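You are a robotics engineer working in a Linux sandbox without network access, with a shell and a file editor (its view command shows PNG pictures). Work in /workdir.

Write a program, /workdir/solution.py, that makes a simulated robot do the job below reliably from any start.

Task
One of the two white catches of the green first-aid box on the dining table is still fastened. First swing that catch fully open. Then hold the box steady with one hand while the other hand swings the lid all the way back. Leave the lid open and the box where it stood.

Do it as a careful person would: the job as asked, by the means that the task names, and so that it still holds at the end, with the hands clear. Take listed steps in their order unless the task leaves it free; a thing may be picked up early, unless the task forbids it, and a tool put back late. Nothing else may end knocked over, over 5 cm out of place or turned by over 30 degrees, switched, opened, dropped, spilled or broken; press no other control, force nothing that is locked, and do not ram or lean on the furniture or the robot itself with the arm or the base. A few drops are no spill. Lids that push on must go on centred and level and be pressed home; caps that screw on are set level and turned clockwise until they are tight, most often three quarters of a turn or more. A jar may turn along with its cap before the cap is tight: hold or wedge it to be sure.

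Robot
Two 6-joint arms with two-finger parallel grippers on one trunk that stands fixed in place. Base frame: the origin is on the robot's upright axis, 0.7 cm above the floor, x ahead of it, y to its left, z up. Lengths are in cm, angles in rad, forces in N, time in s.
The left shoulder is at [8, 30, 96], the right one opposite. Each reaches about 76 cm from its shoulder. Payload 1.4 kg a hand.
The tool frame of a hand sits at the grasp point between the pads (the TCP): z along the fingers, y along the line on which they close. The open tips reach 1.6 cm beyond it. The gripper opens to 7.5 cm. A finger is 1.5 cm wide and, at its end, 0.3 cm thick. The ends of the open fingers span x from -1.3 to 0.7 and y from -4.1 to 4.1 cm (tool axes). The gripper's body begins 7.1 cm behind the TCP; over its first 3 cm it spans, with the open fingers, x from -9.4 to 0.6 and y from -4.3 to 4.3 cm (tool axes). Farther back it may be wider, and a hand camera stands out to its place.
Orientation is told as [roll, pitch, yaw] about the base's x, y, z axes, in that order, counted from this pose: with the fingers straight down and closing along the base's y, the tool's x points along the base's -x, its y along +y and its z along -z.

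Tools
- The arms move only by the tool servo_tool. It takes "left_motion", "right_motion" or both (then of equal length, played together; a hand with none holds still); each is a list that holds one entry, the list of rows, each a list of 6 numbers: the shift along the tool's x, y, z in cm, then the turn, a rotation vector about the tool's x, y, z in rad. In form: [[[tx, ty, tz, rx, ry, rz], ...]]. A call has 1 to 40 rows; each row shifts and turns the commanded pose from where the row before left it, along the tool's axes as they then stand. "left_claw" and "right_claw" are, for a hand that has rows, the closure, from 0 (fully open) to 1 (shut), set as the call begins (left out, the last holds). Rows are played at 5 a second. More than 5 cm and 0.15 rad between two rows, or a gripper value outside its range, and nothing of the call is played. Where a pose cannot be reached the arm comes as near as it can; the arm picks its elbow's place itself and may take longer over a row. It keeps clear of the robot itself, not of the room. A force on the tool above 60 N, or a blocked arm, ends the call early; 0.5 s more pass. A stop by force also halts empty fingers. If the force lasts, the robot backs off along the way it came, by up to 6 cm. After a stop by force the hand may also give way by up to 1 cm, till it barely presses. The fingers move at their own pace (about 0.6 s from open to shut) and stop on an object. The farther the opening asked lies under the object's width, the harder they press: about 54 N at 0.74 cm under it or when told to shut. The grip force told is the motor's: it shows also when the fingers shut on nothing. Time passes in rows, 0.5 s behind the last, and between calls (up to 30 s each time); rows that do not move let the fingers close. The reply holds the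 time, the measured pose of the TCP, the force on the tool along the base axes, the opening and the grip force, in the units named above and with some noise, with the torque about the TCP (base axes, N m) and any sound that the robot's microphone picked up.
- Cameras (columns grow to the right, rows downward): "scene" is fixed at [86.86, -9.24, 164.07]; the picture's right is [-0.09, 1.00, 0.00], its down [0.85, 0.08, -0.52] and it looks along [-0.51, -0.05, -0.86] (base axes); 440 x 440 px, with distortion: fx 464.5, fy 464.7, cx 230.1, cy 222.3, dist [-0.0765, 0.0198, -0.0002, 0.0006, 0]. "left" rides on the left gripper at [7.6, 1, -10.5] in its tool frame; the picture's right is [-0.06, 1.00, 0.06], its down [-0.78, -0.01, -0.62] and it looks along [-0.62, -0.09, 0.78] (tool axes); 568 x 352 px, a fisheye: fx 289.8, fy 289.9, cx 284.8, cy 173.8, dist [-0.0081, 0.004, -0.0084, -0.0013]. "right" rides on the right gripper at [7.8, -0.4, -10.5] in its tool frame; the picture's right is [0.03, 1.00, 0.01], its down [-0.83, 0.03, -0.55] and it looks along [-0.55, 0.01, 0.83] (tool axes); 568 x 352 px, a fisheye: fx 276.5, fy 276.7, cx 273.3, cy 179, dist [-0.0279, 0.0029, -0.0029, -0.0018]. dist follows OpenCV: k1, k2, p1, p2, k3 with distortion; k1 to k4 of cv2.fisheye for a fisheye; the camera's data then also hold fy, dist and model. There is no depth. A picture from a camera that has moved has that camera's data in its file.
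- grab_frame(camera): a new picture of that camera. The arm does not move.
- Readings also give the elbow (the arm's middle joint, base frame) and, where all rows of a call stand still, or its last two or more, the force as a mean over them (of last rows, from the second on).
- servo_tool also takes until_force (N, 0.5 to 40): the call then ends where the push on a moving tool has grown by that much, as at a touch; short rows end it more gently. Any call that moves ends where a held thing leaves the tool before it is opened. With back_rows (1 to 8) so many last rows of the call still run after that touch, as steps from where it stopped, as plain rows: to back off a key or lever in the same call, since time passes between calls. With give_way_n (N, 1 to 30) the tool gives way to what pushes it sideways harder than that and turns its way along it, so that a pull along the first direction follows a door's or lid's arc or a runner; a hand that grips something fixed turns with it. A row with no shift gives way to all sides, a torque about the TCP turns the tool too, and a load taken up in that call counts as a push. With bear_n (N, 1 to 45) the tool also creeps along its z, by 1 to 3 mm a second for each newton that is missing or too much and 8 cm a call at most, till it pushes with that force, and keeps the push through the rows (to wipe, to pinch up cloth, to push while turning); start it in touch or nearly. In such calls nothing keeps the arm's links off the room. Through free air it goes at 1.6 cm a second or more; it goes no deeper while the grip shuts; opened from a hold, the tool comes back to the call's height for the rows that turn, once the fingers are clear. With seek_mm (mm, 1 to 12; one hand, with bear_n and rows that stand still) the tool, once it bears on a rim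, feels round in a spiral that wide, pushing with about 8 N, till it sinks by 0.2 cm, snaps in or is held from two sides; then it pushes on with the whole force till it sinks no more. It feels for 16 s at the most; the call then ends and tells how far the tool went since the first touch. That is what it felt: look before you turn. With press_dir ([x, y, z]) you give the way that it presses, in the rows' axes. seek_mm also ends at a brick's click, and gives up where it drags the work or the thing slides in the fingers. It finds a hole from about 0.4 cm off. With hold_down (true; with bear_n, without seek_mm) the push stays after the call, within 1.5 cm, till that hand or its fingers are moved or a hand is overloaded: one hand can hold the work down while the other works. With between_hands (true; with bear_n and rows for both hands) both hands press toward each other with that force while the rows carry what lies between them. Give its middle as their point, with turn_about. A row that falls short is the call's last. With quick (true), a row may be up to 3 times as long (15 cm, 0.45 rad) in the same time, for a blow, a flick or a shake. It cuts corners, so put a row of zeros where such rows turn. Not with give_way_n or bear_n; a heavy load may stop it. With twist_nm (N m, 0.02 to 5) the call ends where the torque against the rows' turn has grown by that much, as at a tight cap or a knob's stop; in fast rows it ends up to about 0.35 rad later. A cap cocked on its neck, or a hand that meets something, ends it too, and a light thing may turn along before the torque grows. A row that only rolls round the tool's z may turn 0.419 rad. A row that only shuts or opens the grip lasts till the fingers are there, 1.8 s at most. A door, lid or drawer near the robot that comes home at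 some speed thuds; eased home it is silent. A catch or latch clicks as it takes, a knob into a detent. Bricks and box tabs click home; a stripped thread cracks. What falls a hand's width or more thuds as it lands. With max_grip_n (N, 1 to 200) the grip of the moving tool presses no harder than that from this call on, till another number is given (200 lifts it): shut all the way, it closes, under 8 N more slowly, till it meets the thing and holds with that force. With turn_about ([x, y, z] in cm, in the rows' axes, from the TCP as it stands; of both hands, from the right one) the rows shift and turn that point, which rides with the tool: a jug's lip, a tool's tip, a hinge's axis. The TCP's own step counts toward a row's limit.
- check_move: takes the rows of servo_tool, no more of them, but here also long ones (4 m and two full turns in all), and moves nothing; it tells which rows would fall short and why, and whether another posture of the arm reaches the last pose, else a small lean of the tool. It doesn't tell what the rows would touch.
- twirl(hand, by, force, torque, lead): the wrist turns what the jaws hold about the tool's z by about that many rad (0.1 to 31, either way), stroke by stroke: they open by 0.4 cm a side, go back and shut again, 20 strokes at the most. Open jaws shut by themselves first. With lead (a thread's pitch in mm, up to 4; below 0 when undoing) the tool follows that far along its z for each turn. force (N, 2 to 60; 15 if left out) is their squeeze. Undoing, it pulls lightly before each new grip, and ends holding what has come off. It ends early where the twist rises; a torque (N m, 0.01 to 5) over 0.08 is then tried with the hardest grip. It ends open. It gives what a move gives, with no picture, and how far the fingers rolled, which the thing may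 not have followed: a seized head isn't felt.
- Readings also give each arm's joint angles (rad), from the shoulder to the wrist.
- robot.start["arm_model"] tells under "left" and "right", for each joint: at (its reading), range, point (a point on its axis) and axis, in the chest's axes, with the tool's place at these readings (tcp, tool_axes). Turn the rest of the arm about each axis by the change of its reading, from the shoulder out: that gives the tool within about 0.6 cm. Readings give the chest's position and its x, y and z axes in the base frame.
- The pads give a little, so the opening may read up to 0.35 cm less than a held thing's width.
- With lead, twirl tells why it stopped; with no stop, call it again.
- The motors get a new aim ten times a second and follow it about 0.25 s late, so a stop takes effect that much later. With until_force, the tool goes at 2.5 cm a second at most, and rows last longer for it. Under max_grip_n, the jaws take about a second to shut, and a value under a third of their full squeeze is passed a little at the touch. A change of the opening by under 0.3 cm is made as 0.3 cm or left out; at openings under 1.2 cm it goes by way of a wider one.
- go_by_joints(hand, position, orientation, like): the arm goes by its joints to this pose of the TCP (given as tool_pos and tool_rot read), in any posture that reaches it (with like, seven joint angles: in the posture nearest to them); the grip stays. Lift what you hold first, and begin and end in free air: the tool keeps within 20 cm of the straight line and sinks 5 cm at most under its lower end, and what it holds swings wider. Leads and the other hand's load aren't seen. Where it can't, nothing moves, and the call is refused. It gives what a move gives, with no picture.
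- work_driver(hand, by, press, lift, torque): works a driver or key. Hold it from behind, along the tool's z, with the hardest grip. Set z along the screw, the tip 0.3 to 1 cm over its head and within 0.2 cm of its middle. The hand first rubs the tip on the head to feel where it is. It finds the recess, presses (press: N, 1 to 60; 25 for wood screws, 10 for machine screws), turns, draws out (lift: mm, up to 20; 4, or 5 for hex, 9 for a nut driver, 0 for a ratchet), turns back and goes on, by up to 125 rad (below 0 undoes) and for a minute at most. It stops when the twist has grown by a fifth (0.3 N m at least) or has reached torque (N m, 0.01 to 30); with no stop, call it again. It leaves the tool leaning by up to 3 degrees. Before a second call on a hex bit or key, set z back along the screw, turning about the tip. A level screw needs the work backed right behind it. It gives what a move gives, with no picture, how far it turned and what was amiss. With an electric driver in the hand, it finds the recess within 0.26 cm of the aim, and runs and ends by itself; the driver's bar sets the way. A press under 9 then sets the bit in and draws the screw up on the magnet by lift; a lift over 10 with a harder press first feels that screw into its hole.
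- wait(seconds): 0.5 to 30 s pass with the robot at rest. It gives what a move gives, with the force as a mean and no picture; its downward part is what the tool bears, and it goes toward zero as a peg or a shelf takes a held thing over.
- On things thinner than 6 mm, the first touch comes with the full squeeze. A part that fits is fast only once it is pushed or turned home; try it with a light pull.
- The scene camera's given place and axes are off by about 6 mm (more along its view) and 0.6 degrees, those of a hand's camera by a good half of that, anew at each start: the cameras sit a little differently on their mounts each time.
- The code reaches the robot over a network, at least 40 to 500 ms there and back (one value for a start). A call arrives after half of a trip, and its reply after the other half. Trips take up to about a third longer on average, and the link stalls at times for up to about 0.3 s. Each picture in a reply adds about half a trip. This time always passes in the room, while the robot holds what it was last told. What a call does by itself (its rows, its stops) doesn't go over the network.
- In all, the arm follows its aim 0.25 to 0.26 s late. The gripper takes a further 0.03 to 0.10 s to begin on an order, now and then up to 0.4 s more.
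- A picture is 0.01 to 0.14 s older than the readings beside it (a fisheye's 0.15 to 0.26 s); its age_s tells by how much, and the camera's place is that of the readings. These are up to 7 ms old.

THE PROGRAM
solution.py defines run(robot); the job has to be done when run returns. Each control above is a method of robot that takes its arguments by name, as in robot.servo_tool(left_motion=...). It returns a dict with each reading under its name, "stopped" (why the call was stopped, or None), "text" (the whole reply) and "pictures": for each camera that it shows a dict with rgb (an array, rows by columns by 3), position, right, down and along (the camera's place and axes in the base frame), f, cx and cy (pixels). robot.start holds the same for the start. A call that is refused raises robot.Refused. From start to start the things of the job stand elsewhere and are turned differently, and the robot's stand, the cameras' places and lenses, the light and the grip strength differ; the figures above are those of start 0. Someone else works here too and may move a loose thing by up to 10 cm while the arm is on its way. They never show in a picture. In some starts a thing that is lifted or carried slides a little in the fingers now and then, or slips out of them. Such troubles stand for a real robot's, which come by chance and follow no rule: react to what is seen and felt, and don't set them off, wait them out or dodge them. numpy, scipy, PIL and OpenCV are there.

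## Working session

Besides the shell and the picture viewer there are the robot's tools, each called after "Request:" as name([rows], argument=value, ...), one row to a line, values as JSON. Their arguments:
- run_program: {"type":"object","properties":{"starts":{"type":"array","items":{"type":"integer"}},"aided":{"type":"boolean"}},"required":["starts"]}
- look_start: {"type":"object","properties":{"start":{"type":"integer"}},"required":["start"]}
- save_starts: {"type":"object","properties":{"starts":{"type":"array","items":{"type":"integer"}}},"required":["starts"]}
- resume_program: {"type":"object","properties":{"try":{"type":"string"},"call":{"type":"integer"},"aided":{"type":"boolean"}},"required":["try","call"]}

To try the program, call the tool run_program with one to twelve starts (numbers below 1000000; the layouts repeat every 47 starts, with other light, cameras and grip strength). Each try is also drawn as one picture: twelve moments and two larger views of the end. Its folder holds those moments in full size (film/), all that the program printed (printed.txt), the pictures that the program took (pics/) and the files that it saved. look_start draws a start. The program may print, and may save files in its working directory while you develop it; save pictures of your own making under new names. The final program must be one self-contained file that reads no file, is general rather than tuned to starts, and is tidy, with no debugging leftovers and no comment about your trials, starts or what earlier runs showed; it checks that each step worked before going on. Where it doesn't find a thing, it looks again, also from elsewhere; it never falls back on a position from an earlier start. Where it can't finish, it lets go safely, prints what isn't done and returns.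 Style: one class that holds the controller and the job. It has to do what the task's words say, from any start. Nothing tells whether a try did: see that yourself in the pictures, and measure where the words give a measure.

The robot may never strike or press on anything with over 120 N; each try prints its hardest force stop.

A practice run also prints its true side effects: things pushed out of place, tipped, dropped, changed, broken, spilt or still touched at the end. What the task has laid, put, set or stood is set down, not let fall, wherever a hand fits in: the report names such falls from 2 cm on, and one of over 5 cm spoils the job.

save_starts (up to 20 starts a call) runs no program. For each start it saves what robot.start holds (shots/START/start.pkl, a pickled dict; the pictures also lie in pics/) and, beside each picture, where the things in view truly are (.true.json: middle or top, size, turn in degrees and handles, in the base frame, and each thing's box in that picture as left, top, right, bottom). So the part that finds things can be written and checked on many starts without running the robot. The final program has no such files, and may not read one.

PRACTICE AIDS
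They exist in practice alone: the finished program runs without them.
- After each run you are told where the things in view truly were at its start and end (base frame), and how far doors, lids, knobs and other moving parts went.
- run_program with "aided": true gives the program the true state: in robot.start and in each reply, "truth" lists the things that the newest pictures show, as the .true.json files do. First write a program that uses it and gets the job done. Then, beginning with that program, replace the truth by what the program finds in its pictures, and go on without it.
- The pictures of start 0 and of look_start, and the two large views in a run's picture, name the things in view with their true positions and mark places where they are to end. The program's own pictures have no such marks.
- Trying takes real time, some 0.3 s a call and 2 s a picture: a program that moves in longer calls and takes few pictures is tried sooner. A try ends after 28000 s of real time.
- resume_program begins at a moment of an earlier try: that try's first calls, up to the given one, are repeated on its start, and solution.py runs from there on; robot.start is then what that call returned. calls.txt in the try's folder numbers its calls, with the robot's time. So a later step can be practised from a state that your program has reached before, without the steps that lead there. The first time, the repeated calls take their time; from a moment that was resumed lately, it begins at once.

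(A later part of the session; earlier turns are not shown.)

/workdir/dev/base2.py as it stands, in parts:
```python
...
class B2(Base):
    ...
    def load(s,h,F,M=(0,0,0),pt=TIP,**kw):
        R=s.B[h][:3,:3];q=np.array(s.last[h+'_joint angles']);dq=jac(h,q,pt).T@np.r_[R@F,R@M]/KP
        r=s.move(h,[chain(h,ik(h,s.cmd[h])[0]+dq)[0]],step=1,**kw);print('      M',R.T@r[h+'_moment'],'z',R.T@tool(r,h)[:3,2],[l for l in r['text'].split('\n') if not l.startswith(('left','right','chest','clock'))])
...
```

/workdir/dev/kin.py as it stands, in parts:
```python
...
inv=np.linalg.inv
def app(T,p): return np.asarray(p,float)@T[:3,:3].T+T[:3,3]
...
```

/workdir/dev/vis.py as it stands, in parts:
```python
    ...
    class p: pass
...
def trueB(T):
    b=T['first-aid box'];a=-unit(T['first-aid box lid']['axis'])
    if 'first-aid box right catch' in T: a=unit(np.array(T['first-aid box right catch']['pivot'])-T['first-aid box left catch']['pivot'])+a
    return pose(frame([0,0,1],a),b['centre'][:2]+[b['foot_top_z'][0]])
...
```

View /workdir/runs/015_start0/film.png

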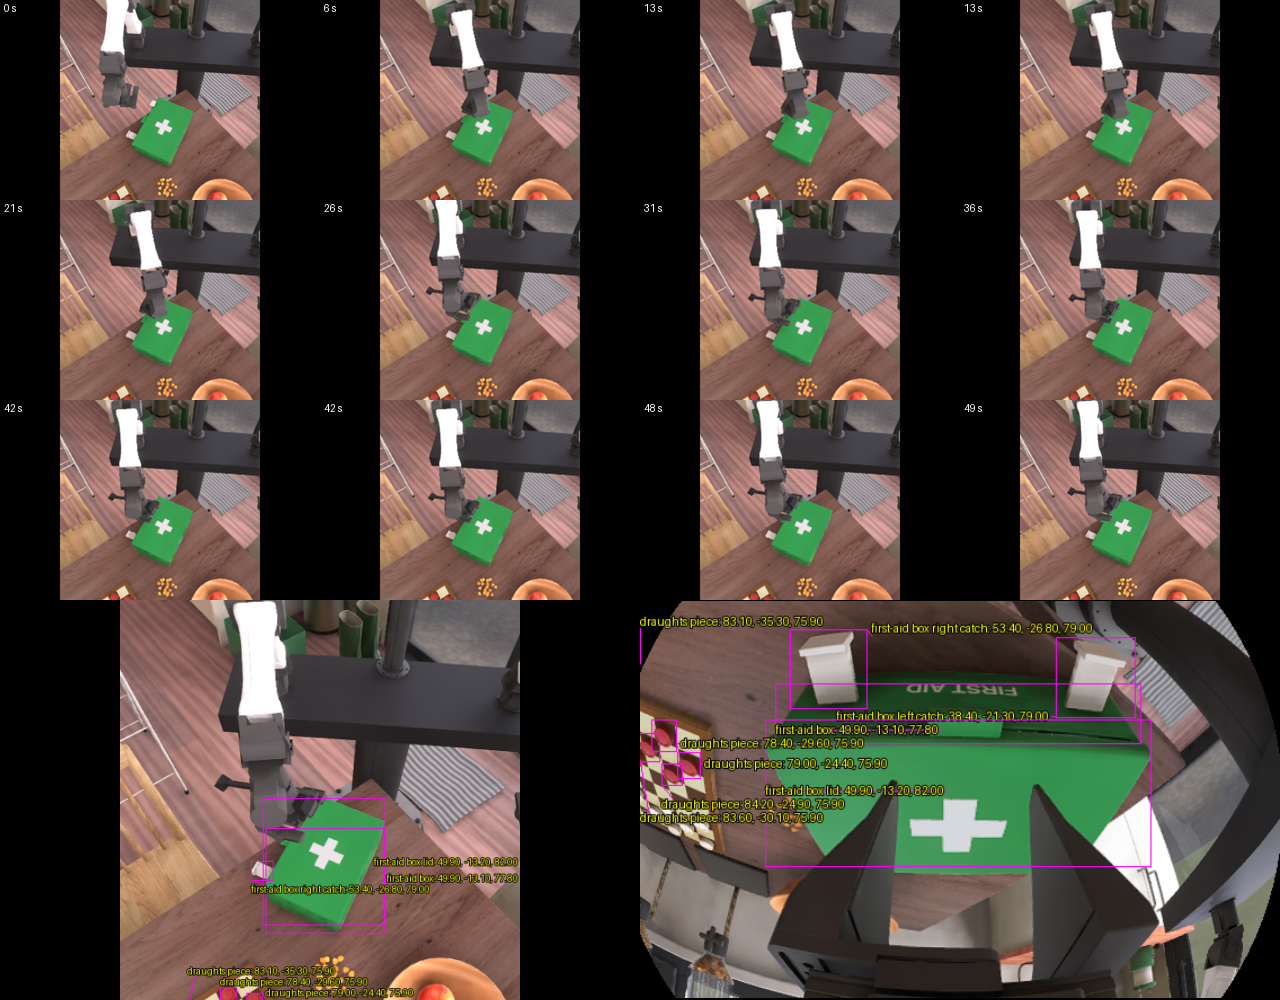

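```bash
cd /workdir; cat > dev/t8.py <<'E'
exec(open('/workdir/dev/kin.py').read());exec(open('/workdir/dev/vis.py').read())
import glob,collections
np.set_printoptions(precision=1,suppress=True,linewidth=200)
near=collections.defaultdict(list)
for n in range(40):
    L=[]
    for f in glob.glob(f'/workdir/shots/{n}/pics/*.true.json'): L+=json.load(open(f))['things']
    T={t['name']:t for t in L};B=trueB(T);seen=set();o=[]
    for t in L:
        k=(t['name'],tuple(t['centre']))
        if k in seen or 'first-aid' in t['name']:continue
        seen.add(k);p=app(inv(B),t['centre']);top=t.get('top_z',t.get('foot_top_z',[0,0])[1])-B[2,3]
        d=np.linalg.norm(np.maximum(np.abs(p[:2])-[12.5,8.5],0))
        if d==0: o.append((t['name'][:3]+t['name'][-2:],round(p[0],1),round(p[1],1)))
        elif d<30 and top>2.5: near[t['name']].append((round(d-max(t.get('size',[0,0])[:2])/2,1),round(top,1),n,p[:2].round().tolist()))
    if n<14:print(n,*[f'{a}({b},{c})' for a,b,c in sorted(o)])
for k,v in near.items(): print(k,len(v),'top',max(x[1] for x in v),[(float(a),c,d) for a,b,c,d in sorted(v)[:5]])
E
python3 dev/t8.py
```

```text
0 banll(-9.0,4.4) banll(-4.4,4.3) plack(6.0,3.0) salle(-9.5,-4.0) salle(-6.2,-4.0)
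1 plack(6.1,3.0)
2 plack(6.0,3.0)
3 gauck(6.0,-4.4) plack(6.0,2.9)
4 plack(6.0,3.0)
5 plack(6.0,3.1)
6 plack(5.9,3.0)
7 banll(-4.4,4.3) plack(6.0,3.0)
8
9 banll(-9.0,4.4) banll(-4.4,4.4) gauck(6.0,-4.3)
10 banll(-9.0,4.4) banll(-4.5,4.5) plack(6.0,3.0)
11
12 banll(-9.1,4.4)
13 plack(6.0,3.0)
apple 65 top 7.6 [(6.4, 36, [-22.0, 0.0]), (6.9, 35, [-23.0, -1.0]), (7.1, 23, [23.0, 3.0]), (7.8, 12, [24.0, 2.0]), (8.3, 8, [22.0, -15.0])]
fruit bowl 31 top 7.2 [(2.0, 36, [-27.0, 1.0]), (2.5, 35, [-27.0, -2.0]), (2.9, 23, [27.0, 4.0]), (3.5, 12, [28.0, 0.0]), (3.6, 34, [26.0, -17.0])]
lemon 22 top 6.8 [(13.0, 12, [29.0, -4.0]), (13.8, 23, [30.0, 0.0]), (13.9, 19, [-13.0, -26.0]), (15.1, 8, [26.0, -21.0]), (15.7, 13, [-28.0, -21.0])]
```

```bash
mkdir -p /workdir/src; cd /workdir/src; cat > a_geom.py <<'E'
"""Open the green first-aid box: unfasten its catch, then hold the box and swing the lid back.

Lengths are in cm, angles in rad, forces in N. The box frame has its origin on the table under
the middle of the box, u along its length, v toward its hinge and z up.
"""
import itertools

import cv2
import numpy as np
from numpy.linalg import inv, norm
from scipy.spatial.transform import Rotation

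HANDS = ("left", "right")
SIDE = {"left": 1, "right": -1}
DEG = np.pi / 180
X_AXIS, Y_AXIS, Z_AXIS = np.eye(3)

# The arms, by their six moving joints.
JOINT_LOW = np.array([-2.58, -1.536, 0.242, -1.536, 0.035, -2.06])
JOINT_HIGH = np.array([3.02, 2.06, 3.05, 1.536, 3.107, 2.06])
JOINT_STIFFNESS = np.array([80.0, 80, 80, 10, 10, 10])  # N m / rad
UPPER_ARM, FOREARM, WRIST_LINK, ELBOW_OFFSET = 26.4, 25.22, 7.39, 0.242
WRIST = np.array([-4.4, 0, -16.65])  # in the tool frame
TIP = np.array([0.1, 0, 1.6])
FULL_OPENING = 7.5

# The box. Its state is three angles: left catch, right catch, lid.
HALF_LENGTH, HALF_DEPTH, RIM, LID_TOP = 12.5, 8.5, 7.0, 8.4
CATCH_U = (-8.0, 8.0)
CAP_BACK = -8.0  # v of the edge with which a fastened catch overlaps the lid
TAB_WIDTH, TAB_HEIGHT = 4.0, 7.7
CATCH_OPEN, LID_OPEN = 90 * DEG, 100 * DEG
LID = 2
GREEN, WHITE = 1, 2


# ---------------------------------------------------------------- geometry

def unit(v):
    v = np.asarray(v, float)
    return v / norm(v, axis=-1, keepdims=True)


def turn(axis, angle=1.0):
    """Rotation matrices about an axis, for one angle or for an array of them."""
    vec = np.asarray(axis, float) * np.asarray(angle, float)[..., None]
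    return Rotation.from_rotvec(vec.reshape(-1, 3)).as_matrix().reshape(vec.shape + (3,))


def rotvec(R):
    return Rotation.from_matrix(R).as_rotvec()


def pose(R=np.eye(3), p=(0, 0, 0)):
    p = np.asarray(p, float)
    T = np.zeros(np.broadcast_shapes(R.shape[:-2], p.shape[:-1]) + (4, 4))
    T[..., :3, :3], T[..., :3, 3], T[..., 3, 3] = R, p, 1
    return T


def place(R, target, point=TIP):
    """The tool pose of orientation R that puts a point of the tool on the target."""
    return pose(R, target - (R @ np.asarray(point, float)[..., None])[..., 0])


def shifted(T, shift):
    return pose(p=shift) @ T


def backed(T, distance):
    return T @ pose(p=[0, 0, -distance])


def apply(T, points):
    points = np.asarray(points, float)
    if points.ndim == 1:
        return T[..., :3, :3] @ points + T[..., :3, 3]
    return points @ np.swapaxes(T[..., :3, :3], -1, -2) + T[..., None, :3, 3]


def vectors(*columns):
    return np.stack(np.broadcast_arrays(*columns), -1).astype(float)


def grid(*axes):
    return [a.ravel() for a in np.meshgrid(*axes, indexing="ij")]


def lid_frame(angle):
    hinge = np.array([0, 8.7, 7.2])
    return place(turn(-X_AXIS, angle), hinge, hinge)


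def catch_frame(angle):
    pivot = np.array([0, -8.93, 4.7])
    return place(turn(X_AXIS, angle), pivot, pivot)


# ---------------------------------------------------------------- the arm

def inverse_kinematics(hand, T):
    """Joint angles for tool poses, and how far each pose stretches the arm."""
    s = SIDE[hand]
    x, z = T[..., :3, 0], T[..., :3, 2]
    wrist = apply(T, WRIST) - [6, 30 * s, 96]
    heading = np.arctan2(wrist[..., 1], wrist[..., 0])
    ahead = vectors(np.cos(heading), np.sin(heading), 0)
    aside = np.arcsin(np.clip((z * np.cross(Z_AXIS, ahead)).sum(-1), -1, 1))
    dip = np.arctan2(-z[..., 2], (z * ahead).sum(-1))
    out = norm(wrist[..., :2], axis=-1) - 2 - WRIST_LINK * np.cos(dip)
    height = wrist[..., 2] + WRIST_LINK * np.sin(dip)
    span = np.hypot(out, height)
    a, b = UPPER_ARM, FOREARM
    rise = np.arctan2(height, out) + np.arccos(np.clip((a * a + span ** 2 - b * b) / (2 * a * span), -1, 1))
    elbow = ELBOW_OFFSET + np.arccos(np.clip((span ** 2 - a * a - b * b) / (2 * a * b), -1, 1))
    under = -ahead * np.sin(dip)[..., None] - Z_AXIS * np.cos(dip)[..., None]
    roll = np.arctan2((np.cross(under, x) * z).sum(-1), (under * x).sum(-1))
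    return vectors(-s * heading, np.pi / 2 - rise, elbow, dip + rise - elbow, np.pi / 2 + s * aside, -s * roll), span


def forward_kinematics(hand, q):
    """The tool pose, and a point and the direction of each joint's axis."""
    s = SIDE[hand]
    q = np.moveaxis(np.asarray(q, float), -1, 0)[..., None]
    ahead = X_AXIS * np.cos(q[0]) - s * Y_AXIS * np.sin(q[0])
    across = np.cross(Z_AXIS, ahead)

    def raised(angle):
        return ahead * np.cos(angle) + Z_AXIS * np.sin(angle)

    rise, aside, roll = np.pi / 2 - q[1], s * (q[4] - np.pi / 2), -s * q[5]
    dip = q[3] + q[2] - rise
    base = np.array([6, 30 * s, 96]) + 0 * ahead
    shoulder = base + 2 * ahead
    elbow = shoulder + UPPER_ARM * raised(rise)
    knuckle = elbow + FOREARM * raised(rise - q[2] + ELBOW_OFFSET)
    wrist = knuckle + WRIST_LINK * raised(-dip)
    under = raised(-dip - np.pi / 2)
    z = raised(-dip) * np.cos(aside) + across * np.sin(aside)
    x = under * np.cos(roll) + np.cross(z, under) * np.sin(roll)
    points = np.stack([base, shoulder, elbow, knuckle, wrist, wrist], -2)
    axes = np.stack([0 * ahead - s * Z_AXIS, across, across, across, -s * under, -s * z], -2)
    return place(np.stack([x, np.cross(z, x), z], -1), wrist, WRIST), points, axes


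def joint_torques(hand, q, force):
    """The joint torques (N m) with which the fingertips exert a force."""
    T, points, axes = forward_kinematics(hand, q)
    return np.cross(axes, apply(T, TIP)[..., None, :] - points) @ force / 100


E
cat > c_plan.py <<'E'
# ---------------------------------------------------------------- planning

# Balls (x, y, z, radius) in the tool frame that cover the hand but for its fingertips.
HAND_BALLS = np.array(
    [(x, s * y, z, r) for s in (-1, 1) for x, y, z, r in
     [(-0.5, 2.6, -4.5, 1.2), (-4.2, 2.6, -4.5, 1.2), (-1.2, 3, -8.6, 2), (-4.4, 3, -8.6, 2), (-7.6, 3, -8.6, 2)]]
    + [(-4.4, 0, -12, 4), (-4.4, 0, -16.6, 4.5), (2, 0, -11.5, 1.5), (5, 0, -11.5, 1.5), (8.6, 0, -11.4, 2.4)])
ARM_RADII = np.r_[HAND_BALLS[:, 3], 4.5, 4, 4, 4, 5]
CLUTTER_HEIGHT = 8.0  # the room left under the hands for whatever else stands on the table
CRACK = 17 * DEG  # the lid angle from which a finger fits over the rim
PRY_PRESS = 38.0
UNFIT = 1000.0


def penalty(value, good, bad):
    """0 where a value is good, rising to 1 where it gets bad, and UNFIT beyond."""
    x = np.maximum((value - good) / (bad - good), 0)
    return np.where(x > 1, UNFIT * x, x * x)


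def block_distance(points, low, high):
    return norm(np.maximum(np.maximum(np.array(low) - points, points - np.array(high)), 0), axis=-1)


def lid_clearance(balls, angle):
    local = apply(lid_frame(-angle), balls)
    gap = block_distance(local, [-HALF_LENGTH, -HALF_DEPTH, RIM], [HALF_LENGTH, HALF_DEPTH, LID_TOP])
    return (gap - ARM_RADII).min(-1)


def arm_clearance(balls, others):
    gap = norm(balls[..., :, None, :] - others[..., None, :, :], axis=-1)
    return (gap - ARM_RADII[:, None] - ARM_RADII).min((-1, -2))


def rate(hand, box, G, lid=0.0):
    """How awkward tool poses G (box frame) are; also their joint angles and the balls of the arm."""
    T = box @ G
    q, span = inverse_kinematics(hand, T)
    joints = forward_kinematics(hand, q)[1]
    share = np.linspace(0, 1, 5)[:, None]
    forearm = joints[..., 3:4, :] * (1 - share) + joints[..., 2:3, :] * share
    hand_balls = apply(T, HAND_BALLS[:, :3])
    balls = apply(inv(box), np.concatenate([hand_balls, forearm], -2))
    cost = (3 * penalty(span, 45, 50.4)
            + 2 * penalty(np.minimum(q - JOINT_LOW, JOINT_HIGH - q).min(-1), 0.35, 0.1)
            + penalty((hand_balls[..., 0] - HAND_BALLS[:, 3]).min(-1), 21, 15)
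            + penalty((balls[..., 2] - ARM_RADII)[..., 10:].min(-1), CLUTTER_HEIGHT + 3, CLUTTER_HEIGHT + 0.5)
            + penalty(lid_clearance(balls, lid), 2, 0.5))
    return cost, q, balls


def plan_pry(box, u):
    """Ways to set the shut fingertips on the lid behind a catch, the best first: (cost, hand, pose).

    The fingers part toward the catch, with the one next to it a little higher than the other.
    """
    tilt, skew, lean, flip = grid(np.arange(10, 41, 3) * DEG, np.arange(-24, 25, 6) * DEG,
                                  np.arange(-50, 51, 5) * DEG, [0, np.pi])
    R = turn(Z_AXIS, skew) @ turn(-X_AXIS, tilt) @ turn(Y_AXIS, np.pi + lean) @ turn(Z_AXIS, flip)
    corners = apply(pose(R), [(x, y, 1.6) for x in (-0.3, 0.65) for y in (-0.33, 0.33)])
    lowest = corners[np.arange(len(R)), corners[..., 2].argmin(1)]
    G = pose(R, vectors(u - lowest[:, 0], CAP_BACK - corners[..., 1].min(1), LID_TOP - lowest[:, 2]))
    plans = []
    for hand in HANDS:
        cost, q, _ = rate(hand, box, G)
        torque = joint_torques(hand, q, -PRY_PRESS * Z_AXIS)
        aim = q + torque / JOINT_STIFFNESS
        cost += (0.3 * rate(hand, box, backed(G, 4))[0]
                 + 6 * penalty(np.abs(torque[:, 3:]).max(1), 1.5, 7)
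                 + penalty(np.minimum(aim - JOINT_LOW, JOINT_HIGH - aim).min(1), 0.25, 0.05)
                 + 6 * penalty(tilt, 13 * DEG, 41 * DEG) + 2 * penalty(np.abs(skew), 0, 25 * DEG)
                 + penalty(np.abs(lean), 0, 51 * DEG))
        best = cost.argmin()
        plans.append((cost[best], hand, G[best], (np.degrees([tilt[best], skew[best], lean[best], flip[best]]), torque[best])))
    return sorted(plans, key=lambda plan: plan[0])


def tab_grip(pitch, first_pitch, slant, flip):
    """Tool poses, in the shut lid's frame, that pinch the lid's tab by its two ends.

    pitch leans the hand over the lid (below 0: out in front of it) and slant leans it along the
    box; flip is 1 with the camera on the side of the lid's top and -1 with it on the other side.
    """
    R = turn(-X_AXIS, pitch) @ turn(Y_AXIS, np.pi + slant) @ turn(Z_AXIS, flip * np.pi / 2)
    edge = np.clip(first_pitch + (flip < 0) * 38 * DEG, 0, 1)
    stand_off = np.maximum(1.05, (0.75 + 0.7 * np.sin(edge)) / np.cos(edge))
    depth = np.minimum(0.8, 0.95 - TAB_WIDTH / 2 * np.abs(np.sin(slant))) - 0.5 * np.sin(edge)
    return place(R, vectors(0, -HALF_DEPTH - stand_off, TAB_HEIGHT), vectors(0, 0, depth))


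def plan_swings(hand, box, angles):
    """The feasible ways for a hand to carry the tab through the lid's arc."""
    ways = [(first, last, 0, flip) for flip, low, high in ((1, -160, 45), (-1, -195, 0))
            for first in range(-75, high + 1, 5) for last in range(first + 20, low - 1, -10) if last <= max(first, high - 25)]
    ways += [(first, last, slant, 1) for slant in (-24, -16, -8, 8, 16, 24)
             for first in range(0, 46, 5) for last in range(first, -16, -5)]
    ways = np.array(ways) * [DEG, DEG, DEG, 1]
    first, last, slant, flip = ways.T[:, :, None]
    G = lid_frame(angles) @ tab_grip(first + (last - first) * angles / LID_OPEN, first, slant, flip)
    cost, q, balls = rate(hand, box, G, angles)
    cost = (cost.max(1) + cost.mean(1) + penalty(np.abs(np.diff(q, axis=1)).max((1, 2)), 0.3, 0.7)
            + 0.3 * rate(hand, box, backed(G[:, 0], 4))[0] + 0.3 * rate(hand, box, backed(G[:, -1], 4), LID_OPEN)[0]
            + (2 * ((last - first) / LID_OPEN) ** 2 + 6 * np.abs(slant)
               + 2 * penalty(first + (flip < 0) * 38 * DEG, 15 * DEG, 46 * DEG))[:, 0])
    keep = np.argsort(cost)[:min(150, (cost < UNFIT / 4).sum())]
    return cost[keep], ways[keep], balls[keep]


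def plan_holds(hand, box, angles):
    """The feasible ways for a hand to pinch an end wall of the box, the best at each spot."""
    end, v, tilt, lean, flip = grid([-1, 1], [-6.0, -4.0, -2.0], np.arange(30, 51, 5) * DEG,
                                    np.arange(-50, 51, 10) * DEG, [-1, 1])
    R = turn(X_AXIS, lean) @ turn(Y_AXIS, np.pi + end * tilt) @ turn(Z_AXIS, flip * np.pi / 2)
    G = place(R, vectors(end * (HALF_LENGTH + 0.3), v, RIM - 1))
    cost, _, balls = rate(hand, box, G, CRACK)
    swept = np.min([lid_clearance(balls, angle) for angle in angles], axis=0)
    cost += (penalty(swept, 0.5, -1) + 0.3 * rate(hand, box, backed(G, 4))[0] + 0.3 * (v + 6)
             + 2 * penalty(tilt, 33 * DEG, 51 * DEG) + penalty(np.abs(lean), 0, 51 * DEG))
    keep = np.argsort(cost)[:min(40, (cost < UNFIT / 4).sum())]
    return cost[keep], G[keep], balls[keep], np.c_[end, v, tilt / DEG, lean / DEG, flip][keep]


def plan_lid(box):
    """Which hand swings the lid and in what way, and where the other one holds the box."""
    angles = np.linspace(0, LID_OPEN, 11)
    plans = []
    for swinger, holder in itertools.permutations(HANDS):
        swing_cost, ways, swing_balls = plan_swings(swinger, box, angles)
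        if not len(ways):
            continue
        for hold_cost, hold, hold_balls, dbg in zip(*plan_holds(holder, box, angles)):
            gap = arm_clearance(swing_balls, hold_balls).min(1)
            cost = hold_cost + swing_cost + 3 * penalty(gap, 7, 2)
            best = cost.argmin()
            plans.append((cost[best], swinger, ways[best], holder, hold, (dbg, hold_cost, swing_cost[best], gap[best])))
    return sorted((plan for plan in plans if plan[0] < UNFIT / 4), key=lambda plan: plan[0])


E
cat > /workdir/dev/common.py <<'E'
import json,pickle,glob,sys,time,os
for _f in sorted(glob.glob('/workdir/src/[a-d]_*.py')): exec(compile(open(_f).read(),_f,'exec'))
np.set_printoptions(precision=2,suppress=True,linewidth=220)
def trueB(T):
    b=T['first-aid box'];a=-unit(T['first-aid box lid']['axis'])
    if 'first-aid box right catch' in T and 'first-aid box left catch' in T: a=unit(np.array(T['first-aid box right catch']['pivot'])-T['first-aid box left catch']['pivot'])+a
    return pose(turn(Z_AXIS,np.arctan2(a[1],a[0])),b['centre'][:2]+[b['foot_top_z'][0]])
def shotB(n):
    L=[]
    for f in glob.glob(f'/workdir/shots/{n}/pics/*.true.json'): L+=json.load(open(f))['things']
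    return trueB({t['name']:t for t in L})
E
cat > /workdir/dev/p1.py <<'E'
exec(open('/workdir/dev/common.py').read())
q=np.array([.3,.5,1.4,.7,1.2,.5]);print(inverse_kinematics('left',forward_kinematics('left',q)[0]),inverse_kinematics('right',forward_kinematics('right',q)[0]))
A=np.linspace(0,LID_OPEN,11)
for n in range(40):
    B=shotB(n);t=time.time();p=plan_pry(B,-8)[0];L=plan_lid(B)
    print(n,B[:2,3].round(),int(np.degrees(np.arctan2(-B[1,1],-B[0,1]))),'PRY %.1f'%p[0],p[1][0],p[3][0].round().astype(int),p[3][1].round(1),end=' | ')
    if L: l=L[0];print('LID %.1f'%l[0],l[1][0],(l[2]/[DEG,DEG,DEG,1]).round().astype(int),l[5][0].round().astype(int),np.round(l[5][1:],1),'%.1fs'%(time.time()-t))
    else: print('NONE',[(len(plan_swings(h,B,A)[0]),len(plan_holds(h,B,A)[0])) for h in HANDS])
E
python3 /workdir/dev/p1.py
```

```text
(array([0.3, 0.5, 1.4, 0.7, 1.2, 0.5]), np.float64(43.21129367428858)) (array([0.3, 0.5, 1.4, 0.7, 1.2, 0.5]), np.float64(43.21129367428858))
0 [ 50. -13.] -110 PRY 0.0 r [10  0 -5  0] [ 0.  13.1  7.2 -1.8 -0.2  0.3] | LID 4.0 r [ -35 -155    0   -1] [ -1  -6  40 -10   1] [0.9 3.1 9.7] 0.4s
1 [51.  0.] 92 PRY 1.6 l [ 10   0  40 180] [ 0.  20.7 12.8  3.5 -2.2  0.3] | LID 4.8 l [ -35 -175    0   -1] [ 1 -6 40  0  1] [0.8 4.  8.4] 0.4s
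2 [50. -1.] 82 PRY 2.3 l [ 13   0  40 180] [ 0.  21.4 13.2  3.9 -2.1  0.4] | LID 4.7 r [ 30 -10  16   1] [ 1 -6 40  0 -1] [0.8 3.9 6.7] 0.4s
3 [46.  2.] 158 PRY 0.5 l [ 10   0   0 180] [ 0.  14.3  7.5 -1.7  1.7  0.3] | LID 4.0 l [ -35 -155    0   -1] [ 1 -6 40  0 -1] [ 0.7  3.3 10.5] 0.5s
4 [49. 11.] 101 PRY 0.4 l [ 13   0  30 180] [ 0.  18.5 11.3  2.  -2.1  0.4] | LID 4.4 l [ -30 -160    0   -1] [  1  -6  40 -10   1] [1.  3.4 9.6] 0.3s
5 [47. -2.] 68 PRY 2.3 l [ 13   6  40 180] [ 0.  21.3 13.4  4.1 -1.9  0.4] | LID 3.2 r [ 35 -15   0   1] [ 1 -6 40  0  1] [0.7 2.5 9.1] 0.4s
6 [55. 10.] -124 PRY 0.0 l [ 10   0 -10   0] [ 0.  16.1  9.  -0.2  1.1 -0.3] | LID 7.4 r [ -40 -190    0   -1] [-1 -6 40  0  1] [0.7 6.7 9.8] 0.2s
7 [48.  2.] 58 PRY 2.3 l [ 13   0  35 180] [ 0.  21.5 13.7  4.3 -1.1  0.4] | LID 6.6 r [35 -5  8  1] [ 1 -6 40  0  1] [0.7 5.8 7.7] 0.2s
8 [55.  5.] -5 PRY 3.7 r [ 22   6 -35 180] [ 0.  22.1 13.4  4.3  4.2 -0.6] | NONE [(0, 5), (0, 25)]
9 [ 57. -12.] -44 PRY 0.3 r [ 16   0 -15   0] [ 0.  18.8 11.5  2.2 -1.5  0.5] | NONE [(0, 0), (15, 40)]
10 [51. -2.] -26 PRY 0.3 r [ 16   0 -15   0] [ 0.  18.9 11.8  2.4 -1.3  0.5] | NONE [(0, 0), (16, 40)]
11 [54. -2.] -117 PRY 0.3 l [ 13   0 -20   0] [ 0.  18.8 11.5  2.1  1.3 -0.4] | LID 4.9 r [ -35 -175    0   -1] [-1 -6 40  0  1] [0.7 4.2 9.6] 0.3s
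12 [59.  1.] -37 PRY 2.1 r [ 16   0 -30   0] [ 0.  21.4 13.6  4.2 -0.5  0.5] | NONE [(0, 0), (0, 40)]
13 [55. -2.] 91 PRY 4.4 l [ 10  -6  45 180] [ 0.  22.6 14.1  4.7 -1.9  0.3] | LID 6.6 r [30 -5 24  1] [ 1 -6 40 10 -1] [0.8 5.6 5.5] 0.2s
14 [47.  2.] -55 PRY 0.0 r [ 10   0 -10   0] [ 0.  16.3  9.3  0.  -1.2  0.3] | LID 3.3 l [ 35 -15   0   1] [-1 -6 40  0  1] [0.7 2.6 9.1] 0.3s
15 [47. 10.] 77 PRY 0.7 l [ 10   0  25 180] [ 0.  19.3 11.8  2.4 -1.3  0.3] | NONE [(0, 40), (0, 12)]
16 [48.  7.] 28 PRY 2.7 l [ 13   0  35 180] [ 0.  21.9 13.9  4.6  0.2  0.4] | NONE [(0, 40), (0, 1)]
17 [57. -2.] 156 PRY 4.1 r [ 10  -6  45 180] [ 0.  22.3 13.8  4.5  2.1 -0.3] | LID 5.9 l [ -40 -190    0   -1] [ 1 -6 40  0 -1] [ 0.7  5.1 10.7] 0.2s
18 [58. -5.] 78 PRY 10.4 r [ 22   6  45 180] [ 0.  25.4 16.   6.4 -0.  -0.6] | NONE [(0, 40), (0, 40)]
19 [51. 11.] 61 PRY 2.3 l [ 10   0  35 180] [ 0.  21.5 13.7  4.4 -0.5  0.3] | NONE [(0, 40), (0, 0)]
20 [53.  2.] -19 PRY 1.5 r [ 16   0 -25   0] [ 0.  20.8 13.1  3.7 -0.3  0.5] | LID 14.1 r [ 30  -5 -24   1] [  1  -2  35 -30   1] [ 6.1  8.  11.4] 0.2s
21 [55. 10.] -47 PRY 1.4 l [ 19   0 -15 180] [ 0.  20.7 12.7  3.4 -3.   0.6] | LID 5.8 l [ 35 -10  -8   1] [-1 -6 40  0  1] [0.7 5.1 7.7] 0.2s
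22 [53.  8.] 90 PRY 1.7 l [ 10   0  35 180] [ 0.  20.8 12.9  3.5 -1.7  0.3] | LID 5.9 l [ -40 -180    0   -1] [  1  -6  40 -10   1] [0.9 5.1 7.1] 0.3s
23 [54.  3.] -48 PRY 0.4 r [ 13   0 -20   0] [ 0.  19.2 11.5  2.2 -1.3  0.4] | NONE [(0, 3), (0, 40)]
24 [51. 10.] -174 PRY 0.1 l [ 10   0 -15   0] [ 0.  14.   7.9 -1.2  0.6 -0.3] | LID 4.2 l [ -30 -160    0   -1] [ 1 -6 40 10 -1] [ 0.8  3.4 10.1] 0.4s
25 [53.  7.] -36 PRY 1.0 r [ 13   0 -25   0] [ 0.  20.2 12.5  3.2 -0.8  0.4] | LID 7.1 l [ 35 -15  -8   1] [-1 -6 40  0  1] [0.7 6.3 7.7] 0.2s
26 [54. -5.] 40 PRY 5.8 r [28  0 20  0] [ 0.  23.2 14.3  4.9 -2.9  0.8] | NONE [(0, 40), (0, 2)]
27 [ 60. -12.] -149 PRY 2.1 l [ 13   0 -40   0] [ 0.  21.2 13.3  3.9  2.1 -0.4] | LID 4.9 r [ -35 -175    0   -1] [-1 -6 40  0 -1] [ 0.7  4.2 10.5] 0.3s
28 [57. -4.] -46 PRY 0.6 r [ 16   0 -20   0] [ 0.  19.5 12.   2.6 -1.4  0.5] | NONE [(0, 0), (4, 40)]
29 [54. -7.] -63 PRY 0.1 r [ 10   0 -15   0] [ 0.  17.  10.3  1.1 -1.2  0.3] | NONE [(0, 2), (0, 40)]
30 [56. -5.] -147 PRY 0.5 l [ 13   0 -30   0] [ 0.  18.8 11.7  2.3  2.  -0.4] | LID 4.8 r [ -35 -175    0   -1] [-1 -6 40  0 -1] [ 0.7  4.1 10.5] 0.3s
31 [44. -0.] -118 PRY 0.0 l [10  0 -5  0] [ 0.  15.7  9.  -0.3  1.5 -0.3] | LID 5.4 r [ -35 -155    0   -1] [ -1  -4  35 -20   1] [2.4 3.1 9.3] 0.3s
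32 [52. 14.] -1 PRY 2.1 l [19 -6 20  0] [ 0.  21.2 12.9  3.5  3.4 -0.6] | LID 4.2 l [ 35 -25   0   1] [ -1  -4  40 -20   1] [1.8 2.4 8.8] 0.2s
33 [51.  5.] -5 PRY 1.9 r [ 16   0 -30   0] [ 0.  21.2 13.3  4.   0.7  0.5] | LID 5.9 l [ 35 -35   0   1] [ -1  -6  40 -20   1] [1.  4.9 9. ] 0.2s
34 [48. 10.] -33 PRY 0.4 l [16  0  5  0] [ 0.  19.4 11.7  2.4  2.4 -0.5] | LID 2.2 l [ 30 -30   0   1] [-1 -6 40  0  1] [0.7 1.5 9.2] 0.3s
35 [52. -7.] 112 PRY 3.2 l [ 10 -12  45 180] [ 0.  20.8 12.5  3.1 -3.   0.3] | LID 5.7 l [ -35 -185    0   -1] [ 1 -6 40  0 -1] [ 0.7  5.  10.5] 0.2s
36 [56.  3.] 126 PRY 2.3 l [ 10 -18  40 180] [ 0.  20.  12.1  2.8 -2.7  0.3] | LID 5.3 l [ -40 -180    0   -1] [ 1 -6 40  0  1] [0.7 4.5 9.8] 0.3s
37 [46.  5.] -43 PRY 0.1 r [ 10   0 -15   0] [ 0.  17.1 10.4  1.2 -1.1  0.3] | LID 2.3 l [ 30 -20   0   1] [-1 -6 40  0  1] [0.7 1.6 9.2] 0.3s
38 [ 55. -11.] 58 PRY 5.6 r [ 19   6  40 180] [ 0.  23.6 15.   5.5 -0.7 -0.6] | LID 5.7 r [ 35 -10   8   1] [ 1 -6 40  0 -1] [0.7 5.  7.7] 0.2s
39 [44.  6.] -67 PRY 0.0 l [10  0 -5  0] [ 0.  17.5 10.4  1.1  1.5 -0.3] | LID 2.3 l [ 25 -25   0   1] [-1 -6 40 10 -1] [1.2 1.2 9.3] 0.5s
```

```bash
cd /workdir/src; python3 - <<'E'
s=open('c_plan.py').read()
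i=s.index('def tab_grip');s=s[:i]+'''def end_grips():
    """Grips across the tab's length, in which the tab can pivot between the pads as the lid swings.

    pitch leans the hand over the lid (below 0: out in front of it) and slant leans it along the
    box; flip is 1 with the camera on the side of the lid's top and -1 with it on the other side.
    """
    ways = [(first, last, 0, flip) for flip, low, high in ((1, -160, 45), (-1, -195, 0))
            for first in range(-75, high + 1, 5) for last in range(first, low - 1, -10)]
    ways += [(first, last, slant, 1) for slant in (-16, -8, 8, 16)
             for first in range(0, 46, 5) for last in range(first, -16, -5)]
    first, last, slant, flip = (np.array(ways) * [DEG, DEG, DEG, 1]).T
    R = turn(-X_AXIS, first) @ turn(Y_AXIS, np.pi + slant) @ turn(Z_AXIS, flip * np.pi / 2)
    edge = np.clip(first + (flip < 0) * FINGER_FLARE, 0, 1)
    stand_off = np.maximum(1.05, (0.75 + 0.7 * np.sin(edge)) / np.cos(edge))
    depth = np.minimum(0.8, 0.95 - TAB_WIDTH / 2 * np.abs(np.sin(slant))) + 0.3 * np.sin(edge)
    cost = 2 * ((last - first) / LID_OPEN) ** 2 + 6 * np.abs(slant) + 2 * penalty(edge, 15 * DEG, 46 * DEG)
    return Grip(R, vectors(first - last, 0, 0), vectors(0, -HALF_DEPTH - stand_off, TAB_HEIGHT),
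                vectors(0, 0, depth), TAB_WIDTH + 0 * cost, cost, np.array(ways + [(0,0,0,0)])[:-1] @ np.eye(4,5))


def face_grips():
    """Grips across the tab's thickness; the hand comes from the front (bearing 0) or from a side."""
    flip, bearing, dip, swerve, last_dip = grid(
        [-1, 1], np.arange(-50, 91, 10) * DEG, np.arange(20, 46, 5) * DEG,
        np.arange(-60, 61, 20) * DEG, np.arange(-30, 31, 15) * DEG)

    def orientation(bearing, dip):
        return turn(Z_AXIS, -flip * bearing) @ turn(-X_AXIS, np.pi / 2 + dip) @ turn(Z_AXIS, (1 + flip) * np.pi / 2)

    R = orientation(bearing, dip)
    spin = rotvec(orientation(np.clip(bearing + swerve, -50 * DEG, 90 * DEG), last_dip) @ inv(R))
    cost = 2 * (norm(spin, axis=1) / 1.2) ** 2 + 3 * penalty(dip, 10 * DEG, 46 * DEG) + penalty(np.abs(last_dip), 0, 31 * DEG)
    spot = vectors(-flip * np.clip(3 * bearing, -1.2, 1.2), -HALF_DEPTH - 0.9, TAB_HEIGHT)
    return Grip(R, spin, spot, vectors(0, 0, 1.15 + 0 * cost), 0.6 + 0 * cost, cost, np.c_[bearing/DEG,dip/DEG,swerve/DEG,last_dip/DEG,flip])


def tab_pose(grip, angle):
    """The tool pose (box frame) of a grip on the tab with the lid at that angle."""
    return lid_frame(angle) @ place(turn(grip.spin, min(angle / LID_OPEN, 1)) @ grip.R, grip.spot, grip.pad)


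def pick(options, index):
    return type(options)(*(field[index] for field in options))


def cheapest(cost, most):
    return np.argsort(cost)[:min(most, (cost < UNFIT / 4).sum())]


def plan_swings(hand, box, angles):
    """The feasible ways for a hand to carry the tab through the lid's arc."""
    grips = Grip(*map(np.concatenate, zip(end_grips(), face_grips())))
    G = np.stack([tab_pose(grips, angle) for angle in angles], 1)
    cost, q, balls = rate(hand, box, G, angles)
    cost = (grips.cost + cost.max(1) + cost.mean(1) + penalty(np.abs(np.diff(q, axis=1)).max((1, 2)), 0.3, 0.7)
            + 0.3 * rate(hand, box, backed(G[:, 0], 4))[0] + 0.3 * rate(hand, box, backed(G[:, -1], 4), LID_OPEN)[0])
    keep = cheapest(cost, 300)
    return pick(grips._replace(cost=cost), keep), balls[keep]


def plan_holds(hand, box, angles):
    """The feasible ways for a hand to pinch an end wall of the box."""
    end, v, tilt, lean, flip = grid([-1, 1], np.arange(-6, 5, 2), np.arange(35, 61, 5) * DEG,
                                    np.arange(-60, 61, 10) * DEG, [-1, 1])
    R = turn(Y_AXIS, end * tilt) @ turn(X_AXIS, np.pi + lean) @ turn(Z_AXIS, flip * np.pi / 2)
    G = place(R, vectors(end * (HALF_LENGTH + 0.3), v, RIM - 1))
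    finger = apply(shifted(G, [0, 0, 1]), FINGER_EDGES + [0, 1.3, 0]), apply(shifted(G, [0, 0, 1]), (FINGER_EDGES + [0, 1.3, 0]) * [1, -1, 1])
    finger = np.concatenate(finger, 1)
    crack = np.where(np.abs(finger[..., 0]) < HALF_LENGTH, np.arctan2(finger[..., 2] + 0.5 - RIM, HALF_DEPTH - finger[..., 1]), 0).max(1)
    cost, _, balls = rate(hand, box, G)
    swept = np.min([lid_clearance(balls, angle) for angle in angles], axis=0)
    cost += (penalty(swept, 1.5, 0.3) + 0.3 * rate(hand, box, backed(G, 4))[0] + 8 * penalty(crack, 5 * DEG, 45 * DEG)
             + 3 * penalty(tilt, 33 * DEG, 61 * DEG) + penalty(np.abs(lean), 0, 61 * DEG))
    keep = cheapest(cost, 100)
    return cost[keep], G[keep], balls[keep], np.c_[end, v, tilt / DEG, lean / DEG, flip, crack / DEG][keep]


def plan_lid(box):
    """Which hand swings the lid and in what way, and where the other one holds the box."""
    angles = np.linspace(0, LID_OPEN, 11)
    plans = []
    for swinger, holder in itertools.permutations(HANDS):
        grips, swing_balls = plan_swings(swinger, box, angles)
        if not len(swing_balls):
            continue
        for hold_cost, hold, hold_balls, dbg in zip(*plan_holds(holder, box, angles)):
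            gap = arm_clearance(swing_balls[:, ::2], hold_balls).min(1)
            cost = hold_cost + grips.cost + 3 * penalty(gap, 7, 2)
            best = cost.argmin()
            plans.append((cost[best], swinger, pick(grips, best), holder, hold, (dbg, hold_cost, grips.cost[best], gap[best])))
    return sorted((plan for plan in plans if plan[0] < UNFIT / 4), key=lambda plan: plan[0])


'''
s=s.replace('UNFIT = 1000.0\n','''UNFIT = 1000.0
FINGER_FLARE = 38 * DEG
_z=np.linspace(1.6,-5.7,20)
FINGER_EDGES=np.vstack([vectors(x,np.interp(-_z,[-1.6,-.5,.5,1.5,3.5,5.7],[.3,.52,.69,.96,1.8,2.8]),_z) for x in (.65,np.interp(-_z,[-1.6,-.5,1.5,5.7],[-.3,-1.39,-2.68,-7]))])
import collections
Grip = collections.namedtuple("Grip", "R spin spot pad width cost dbg")
''')
open('c_plan.py','w').write(s)
E
cat > /workdir/dev/p1.py <<'E'
exec(open('/workdir/dev/common.py').read())
A=np.linspace(0,LID_OPEN,11)
g=face_grips();i=np.argmax(g.dbg[:,0]);print(g.dbg[i],g.R[i],g.spot[i])
for n in range(40):
    B=shotB(n);t=time.time();L=plan_lid(B)
    print(n,B[:2,3].round(),int(np.degrees(np.arctan2(-B[1,1],-B[0,1]))),end=' | ')
    if L: l=L[0];print('LID %.1f'%l[0],l[1][0],l[2].width,l[2].dbg.round().astype(int),l[5][0].round().astype(int),np.round(l[5][1:],1),'%.1fs'%(time.time()-t))
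    else: print('NONE',[(len(plan_swings(h,B,A)[1]),len(plan_holds(h,B,A)[0])) for h in HANDS])
E
python3 /workdir/dev/p1.py
```

```text
[ 90.  20. -60. -30.  -1.] [[ 0.    0.34 -0.94]
 [ 1.   -0.    0.  ]
 [ 0.   -0.94 -0.34]] [ 1.2 -9.4  7.7]
0 [ 50. -13.] -110 | LID 3.9 r 4.0 [ -35 -155    0   -1    0] [ -1  -6  40 -10  -1  13] [ 0.8  3.1 10.2] 2.7s
1 [51.  0.] 92 | LID 4.6 r 4.0 [ 30 -15  16   1   0] [ 1 -6 40 10  1 12] [0.6 4.  6.6] 2.9s
2 [50. -1.] 82 | LID 4.3 r 4.0 [ 35 -10  16   1   0] [ 1 -6 40 10  1 12] [0.6 3.7 6.5] 2.7s
3 [46.  2.] 158 | LID 2.7 r 0.6 [70 25  0  0 -1] [-1 -6 40 10  1 12] [ 0.6  2.1 17.7] 1.9s
4 [49. 11.] 101 | LID 4.3 l 4.0 [ -30 -160    0   -1    0] [ 1 -6 40  0 -1 12] [0.9 3.4 9.3] 2.6s
5 [47. -2.] 68 | LID 2.8 r 4.0 [ 35 -10   8   1   0] [ 1 -6 40  0 -1 12] [0.6 2.3 7.8] 2.3s
6 [55. 10.] -124 | LID 7.2 r 4.0 [ -40 -190    0   -1    0] [-1 -6 40  0 -1 12] [0.6 6.7 9.8] 0.9s
7 [48.  2.] 58 | LID 5.5 r 4.0 [ 40 -10   0   1   0] [ 1 -6 40  0 -1 12] [0.6 4.9 9.2] 1.7s
8 [55.  5.] -5 | LID 8.4 l 4.0 [40 -5  8  1  0] [ -1  -6  40 -20  -1  13] [ 0.8  7.6 10.3] 0.6s
9 [ 57. -12.] -44 | NONE [(0, 0), (125, 100)]
10 [51. -2.] -26 | LID 6.2 r 0.6 [ 80  25 -20  15   1] [  1   0  45 -30  -1  22] [ 4.3  1.9 17.5] 0.6s
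11 [54. -2.] -117 | LID 4.8 r 4.0 [ -35 -175    0   -1    0] [-1 -6 40  0 -1 12] [0.6 4.2 9.7] 2.1s
12 [59.  1.] -37 | NONE [(0, 3), (20, 100)]
13 [55. -2.] 91 | LID 6.9 r 4.0 [ 35 -15  16   1   0] [ 1 -6 40 10  1 12] [0.6 6.3 6.5] 1.5s
14 [47.  2.] -55 | LID 2.9 l 4.0 [ 35 -15   0   1   0] [-1 -6 40  0 -1 12] [0.6 2.3 9.2] 2.2s
15 [47. 10.] 77 | LID 4.4 l 0.6 [20 25 20  0 -1] [  1  -4  40 -20  -1  15] [1.4 1.7 3.6] 1.2s
16 [48.  7.] 28 | LID 5.3 l 0.6 [ 80  25 -20  15  -1] [ -1   0  45 -30  -1  22] [ 3.4  1.9 19. ] 0.7s
17 [57. -2.] 156 | LID 4.6 r 0.6 [ 60  25  20 -15  -1] [-1 -6 40 30  1 12] [ 1.7  2.9 15.8] 0.8s
18 [58. -5.] 78 | LID 7.8 l 0.6 [ 30  25  40 -15  -1] [  1   0  55 -10  -1  16] [2.7 3.6 3.5] 0.9s
19 [51. 11.] 61 | LID 6.8 l 0.6 [ 50  25 -20   0  -1] [  1   0  45 -30  -1  22] [3.5 2.1 3.8] 1.0s
20 [53.  2.] -19 | NONE [(0, 18), (0, 100)]
21 [55. 10.] -47 | LID 5.2 l 4.0 [ 35 -10  -8   1   0] [-1 -6 40  0 -1 12] [0.6 4.7 7.8] 1.2s
22 [53.  8.] 90 | LID 4.2 l 0.6 [ 10  25  40 -15  -1] [  1  -4  45 -20  -1  13] [1.1 2.9 5.7] 2.6s
23 [54.  3.] -48 | LID 8.4 r 0.6 [ 70  35 -20  15   1] [ -1   2  50 -20  -1  24] [3.3 2.1 2. ] 1.0s
24 [51. 10.] -174 | LID 4.0 l 4.0 [ -30 -160    0   -1    0] [ 1 -6 40 10  1 12] [ 0.6  3.4 10.1] 1.7s
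25 [53.  7.] -36 | LID 5.3 l 4.0 [ 40 -10   0   1   0] [-1 -6 40  0 -1 12] [0.6 4.7 9.2] 0.9s
26 [54. -5.] 40 | LID 6.8 r 4.0 [ 40 -10   0   1   0] [ 1 -6 40  0 -1 12] [0.6 6.3 9.2] 0.8s
27 [ 60. -12.] -149 | LID 4.8 r 4.0 [ -35 -175    0   -1    0] [-1 -6 40 10  1 12] [ 0.6  4.2 10.2] 0.8s
28 [57. -4.] -46 | LID 12.2 r 0.6 [ 80  40 -20  15   1] [ -1   2  45 -30  -1  30] [6.3 3.  2.2] 0.6s
29 [54. -7.] -63 | LID 6.1 r 0.6 [40 25  0  0  1] [ -1   2  50 -20  -1  24] [3.3 2.3 5. ] 1.3s
30 [56. -5.] -147 | LID 4.6 r 4.0 [ -35 -175    0   -1    0] [-1 -6 40 10  1 12] [ 0.6  4.1 10.2] 1.0s
31 [44. -0.] -118 | LID 5.0 r 4.0 [ -35 -155    0   -1    0] [ -1  -2  40 -20  -1  18] [ 1.9  3.1 11.5] 1.4s
32 [52. 14.] -1 | LID 3.3 l 4.0 [ 35 -35   0   1   0] [ -1  -6  45 -20  -1  11] [1.  2.3 9.7] 0.8s
33 [51.  5.] -5 | LID 5.3 l 4.0 [ 35 -35   0   1   0] [ -1  -6  40 -10  -1  13] [0.7 4.6 9.2] 0.7s
34 [48. 10.] -33 | LID 2.1 l 4.0 [ 30 -30   0   1   0] [-1 -6 40  0 -1 12] [0.6 1.5 9.3] 1.4s
35 [52. -7.] 112 | LID 5.6 l 4.0 [ -35 -185    0   -1    0] [ 1 -6 40  0 -1 12] [0.6 5.  9.7] 2.1s
36 [56.  3.] 126 | LID 5.1 l 4.0 [ -40 -180    0   -1    0] [ 1 -6 40  0 -1 12] [0.6 4.5 9.8] 1.7s
37 [46.  5.] -43 | LID 2.1 l 4.0 [ 30 -20   0   1   0] [-1 -6 40  0 -1 12] [0.6 1.5 9.3] 1.5s
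38 [ 55. -11.] 58 | LID 5.0 r 4.0 [ 35 -10  16   1   0] [ 1 -6 40  0 -1 12] [0.6 4.4 6.5] 1.3s
39 [44.  6.] -67 | LID 1.8 l 4.0 [ 25 -25   0   1   0] [-1 -6 40 10 -1 12] [0.6 1.2 9.3] 1.7s
```

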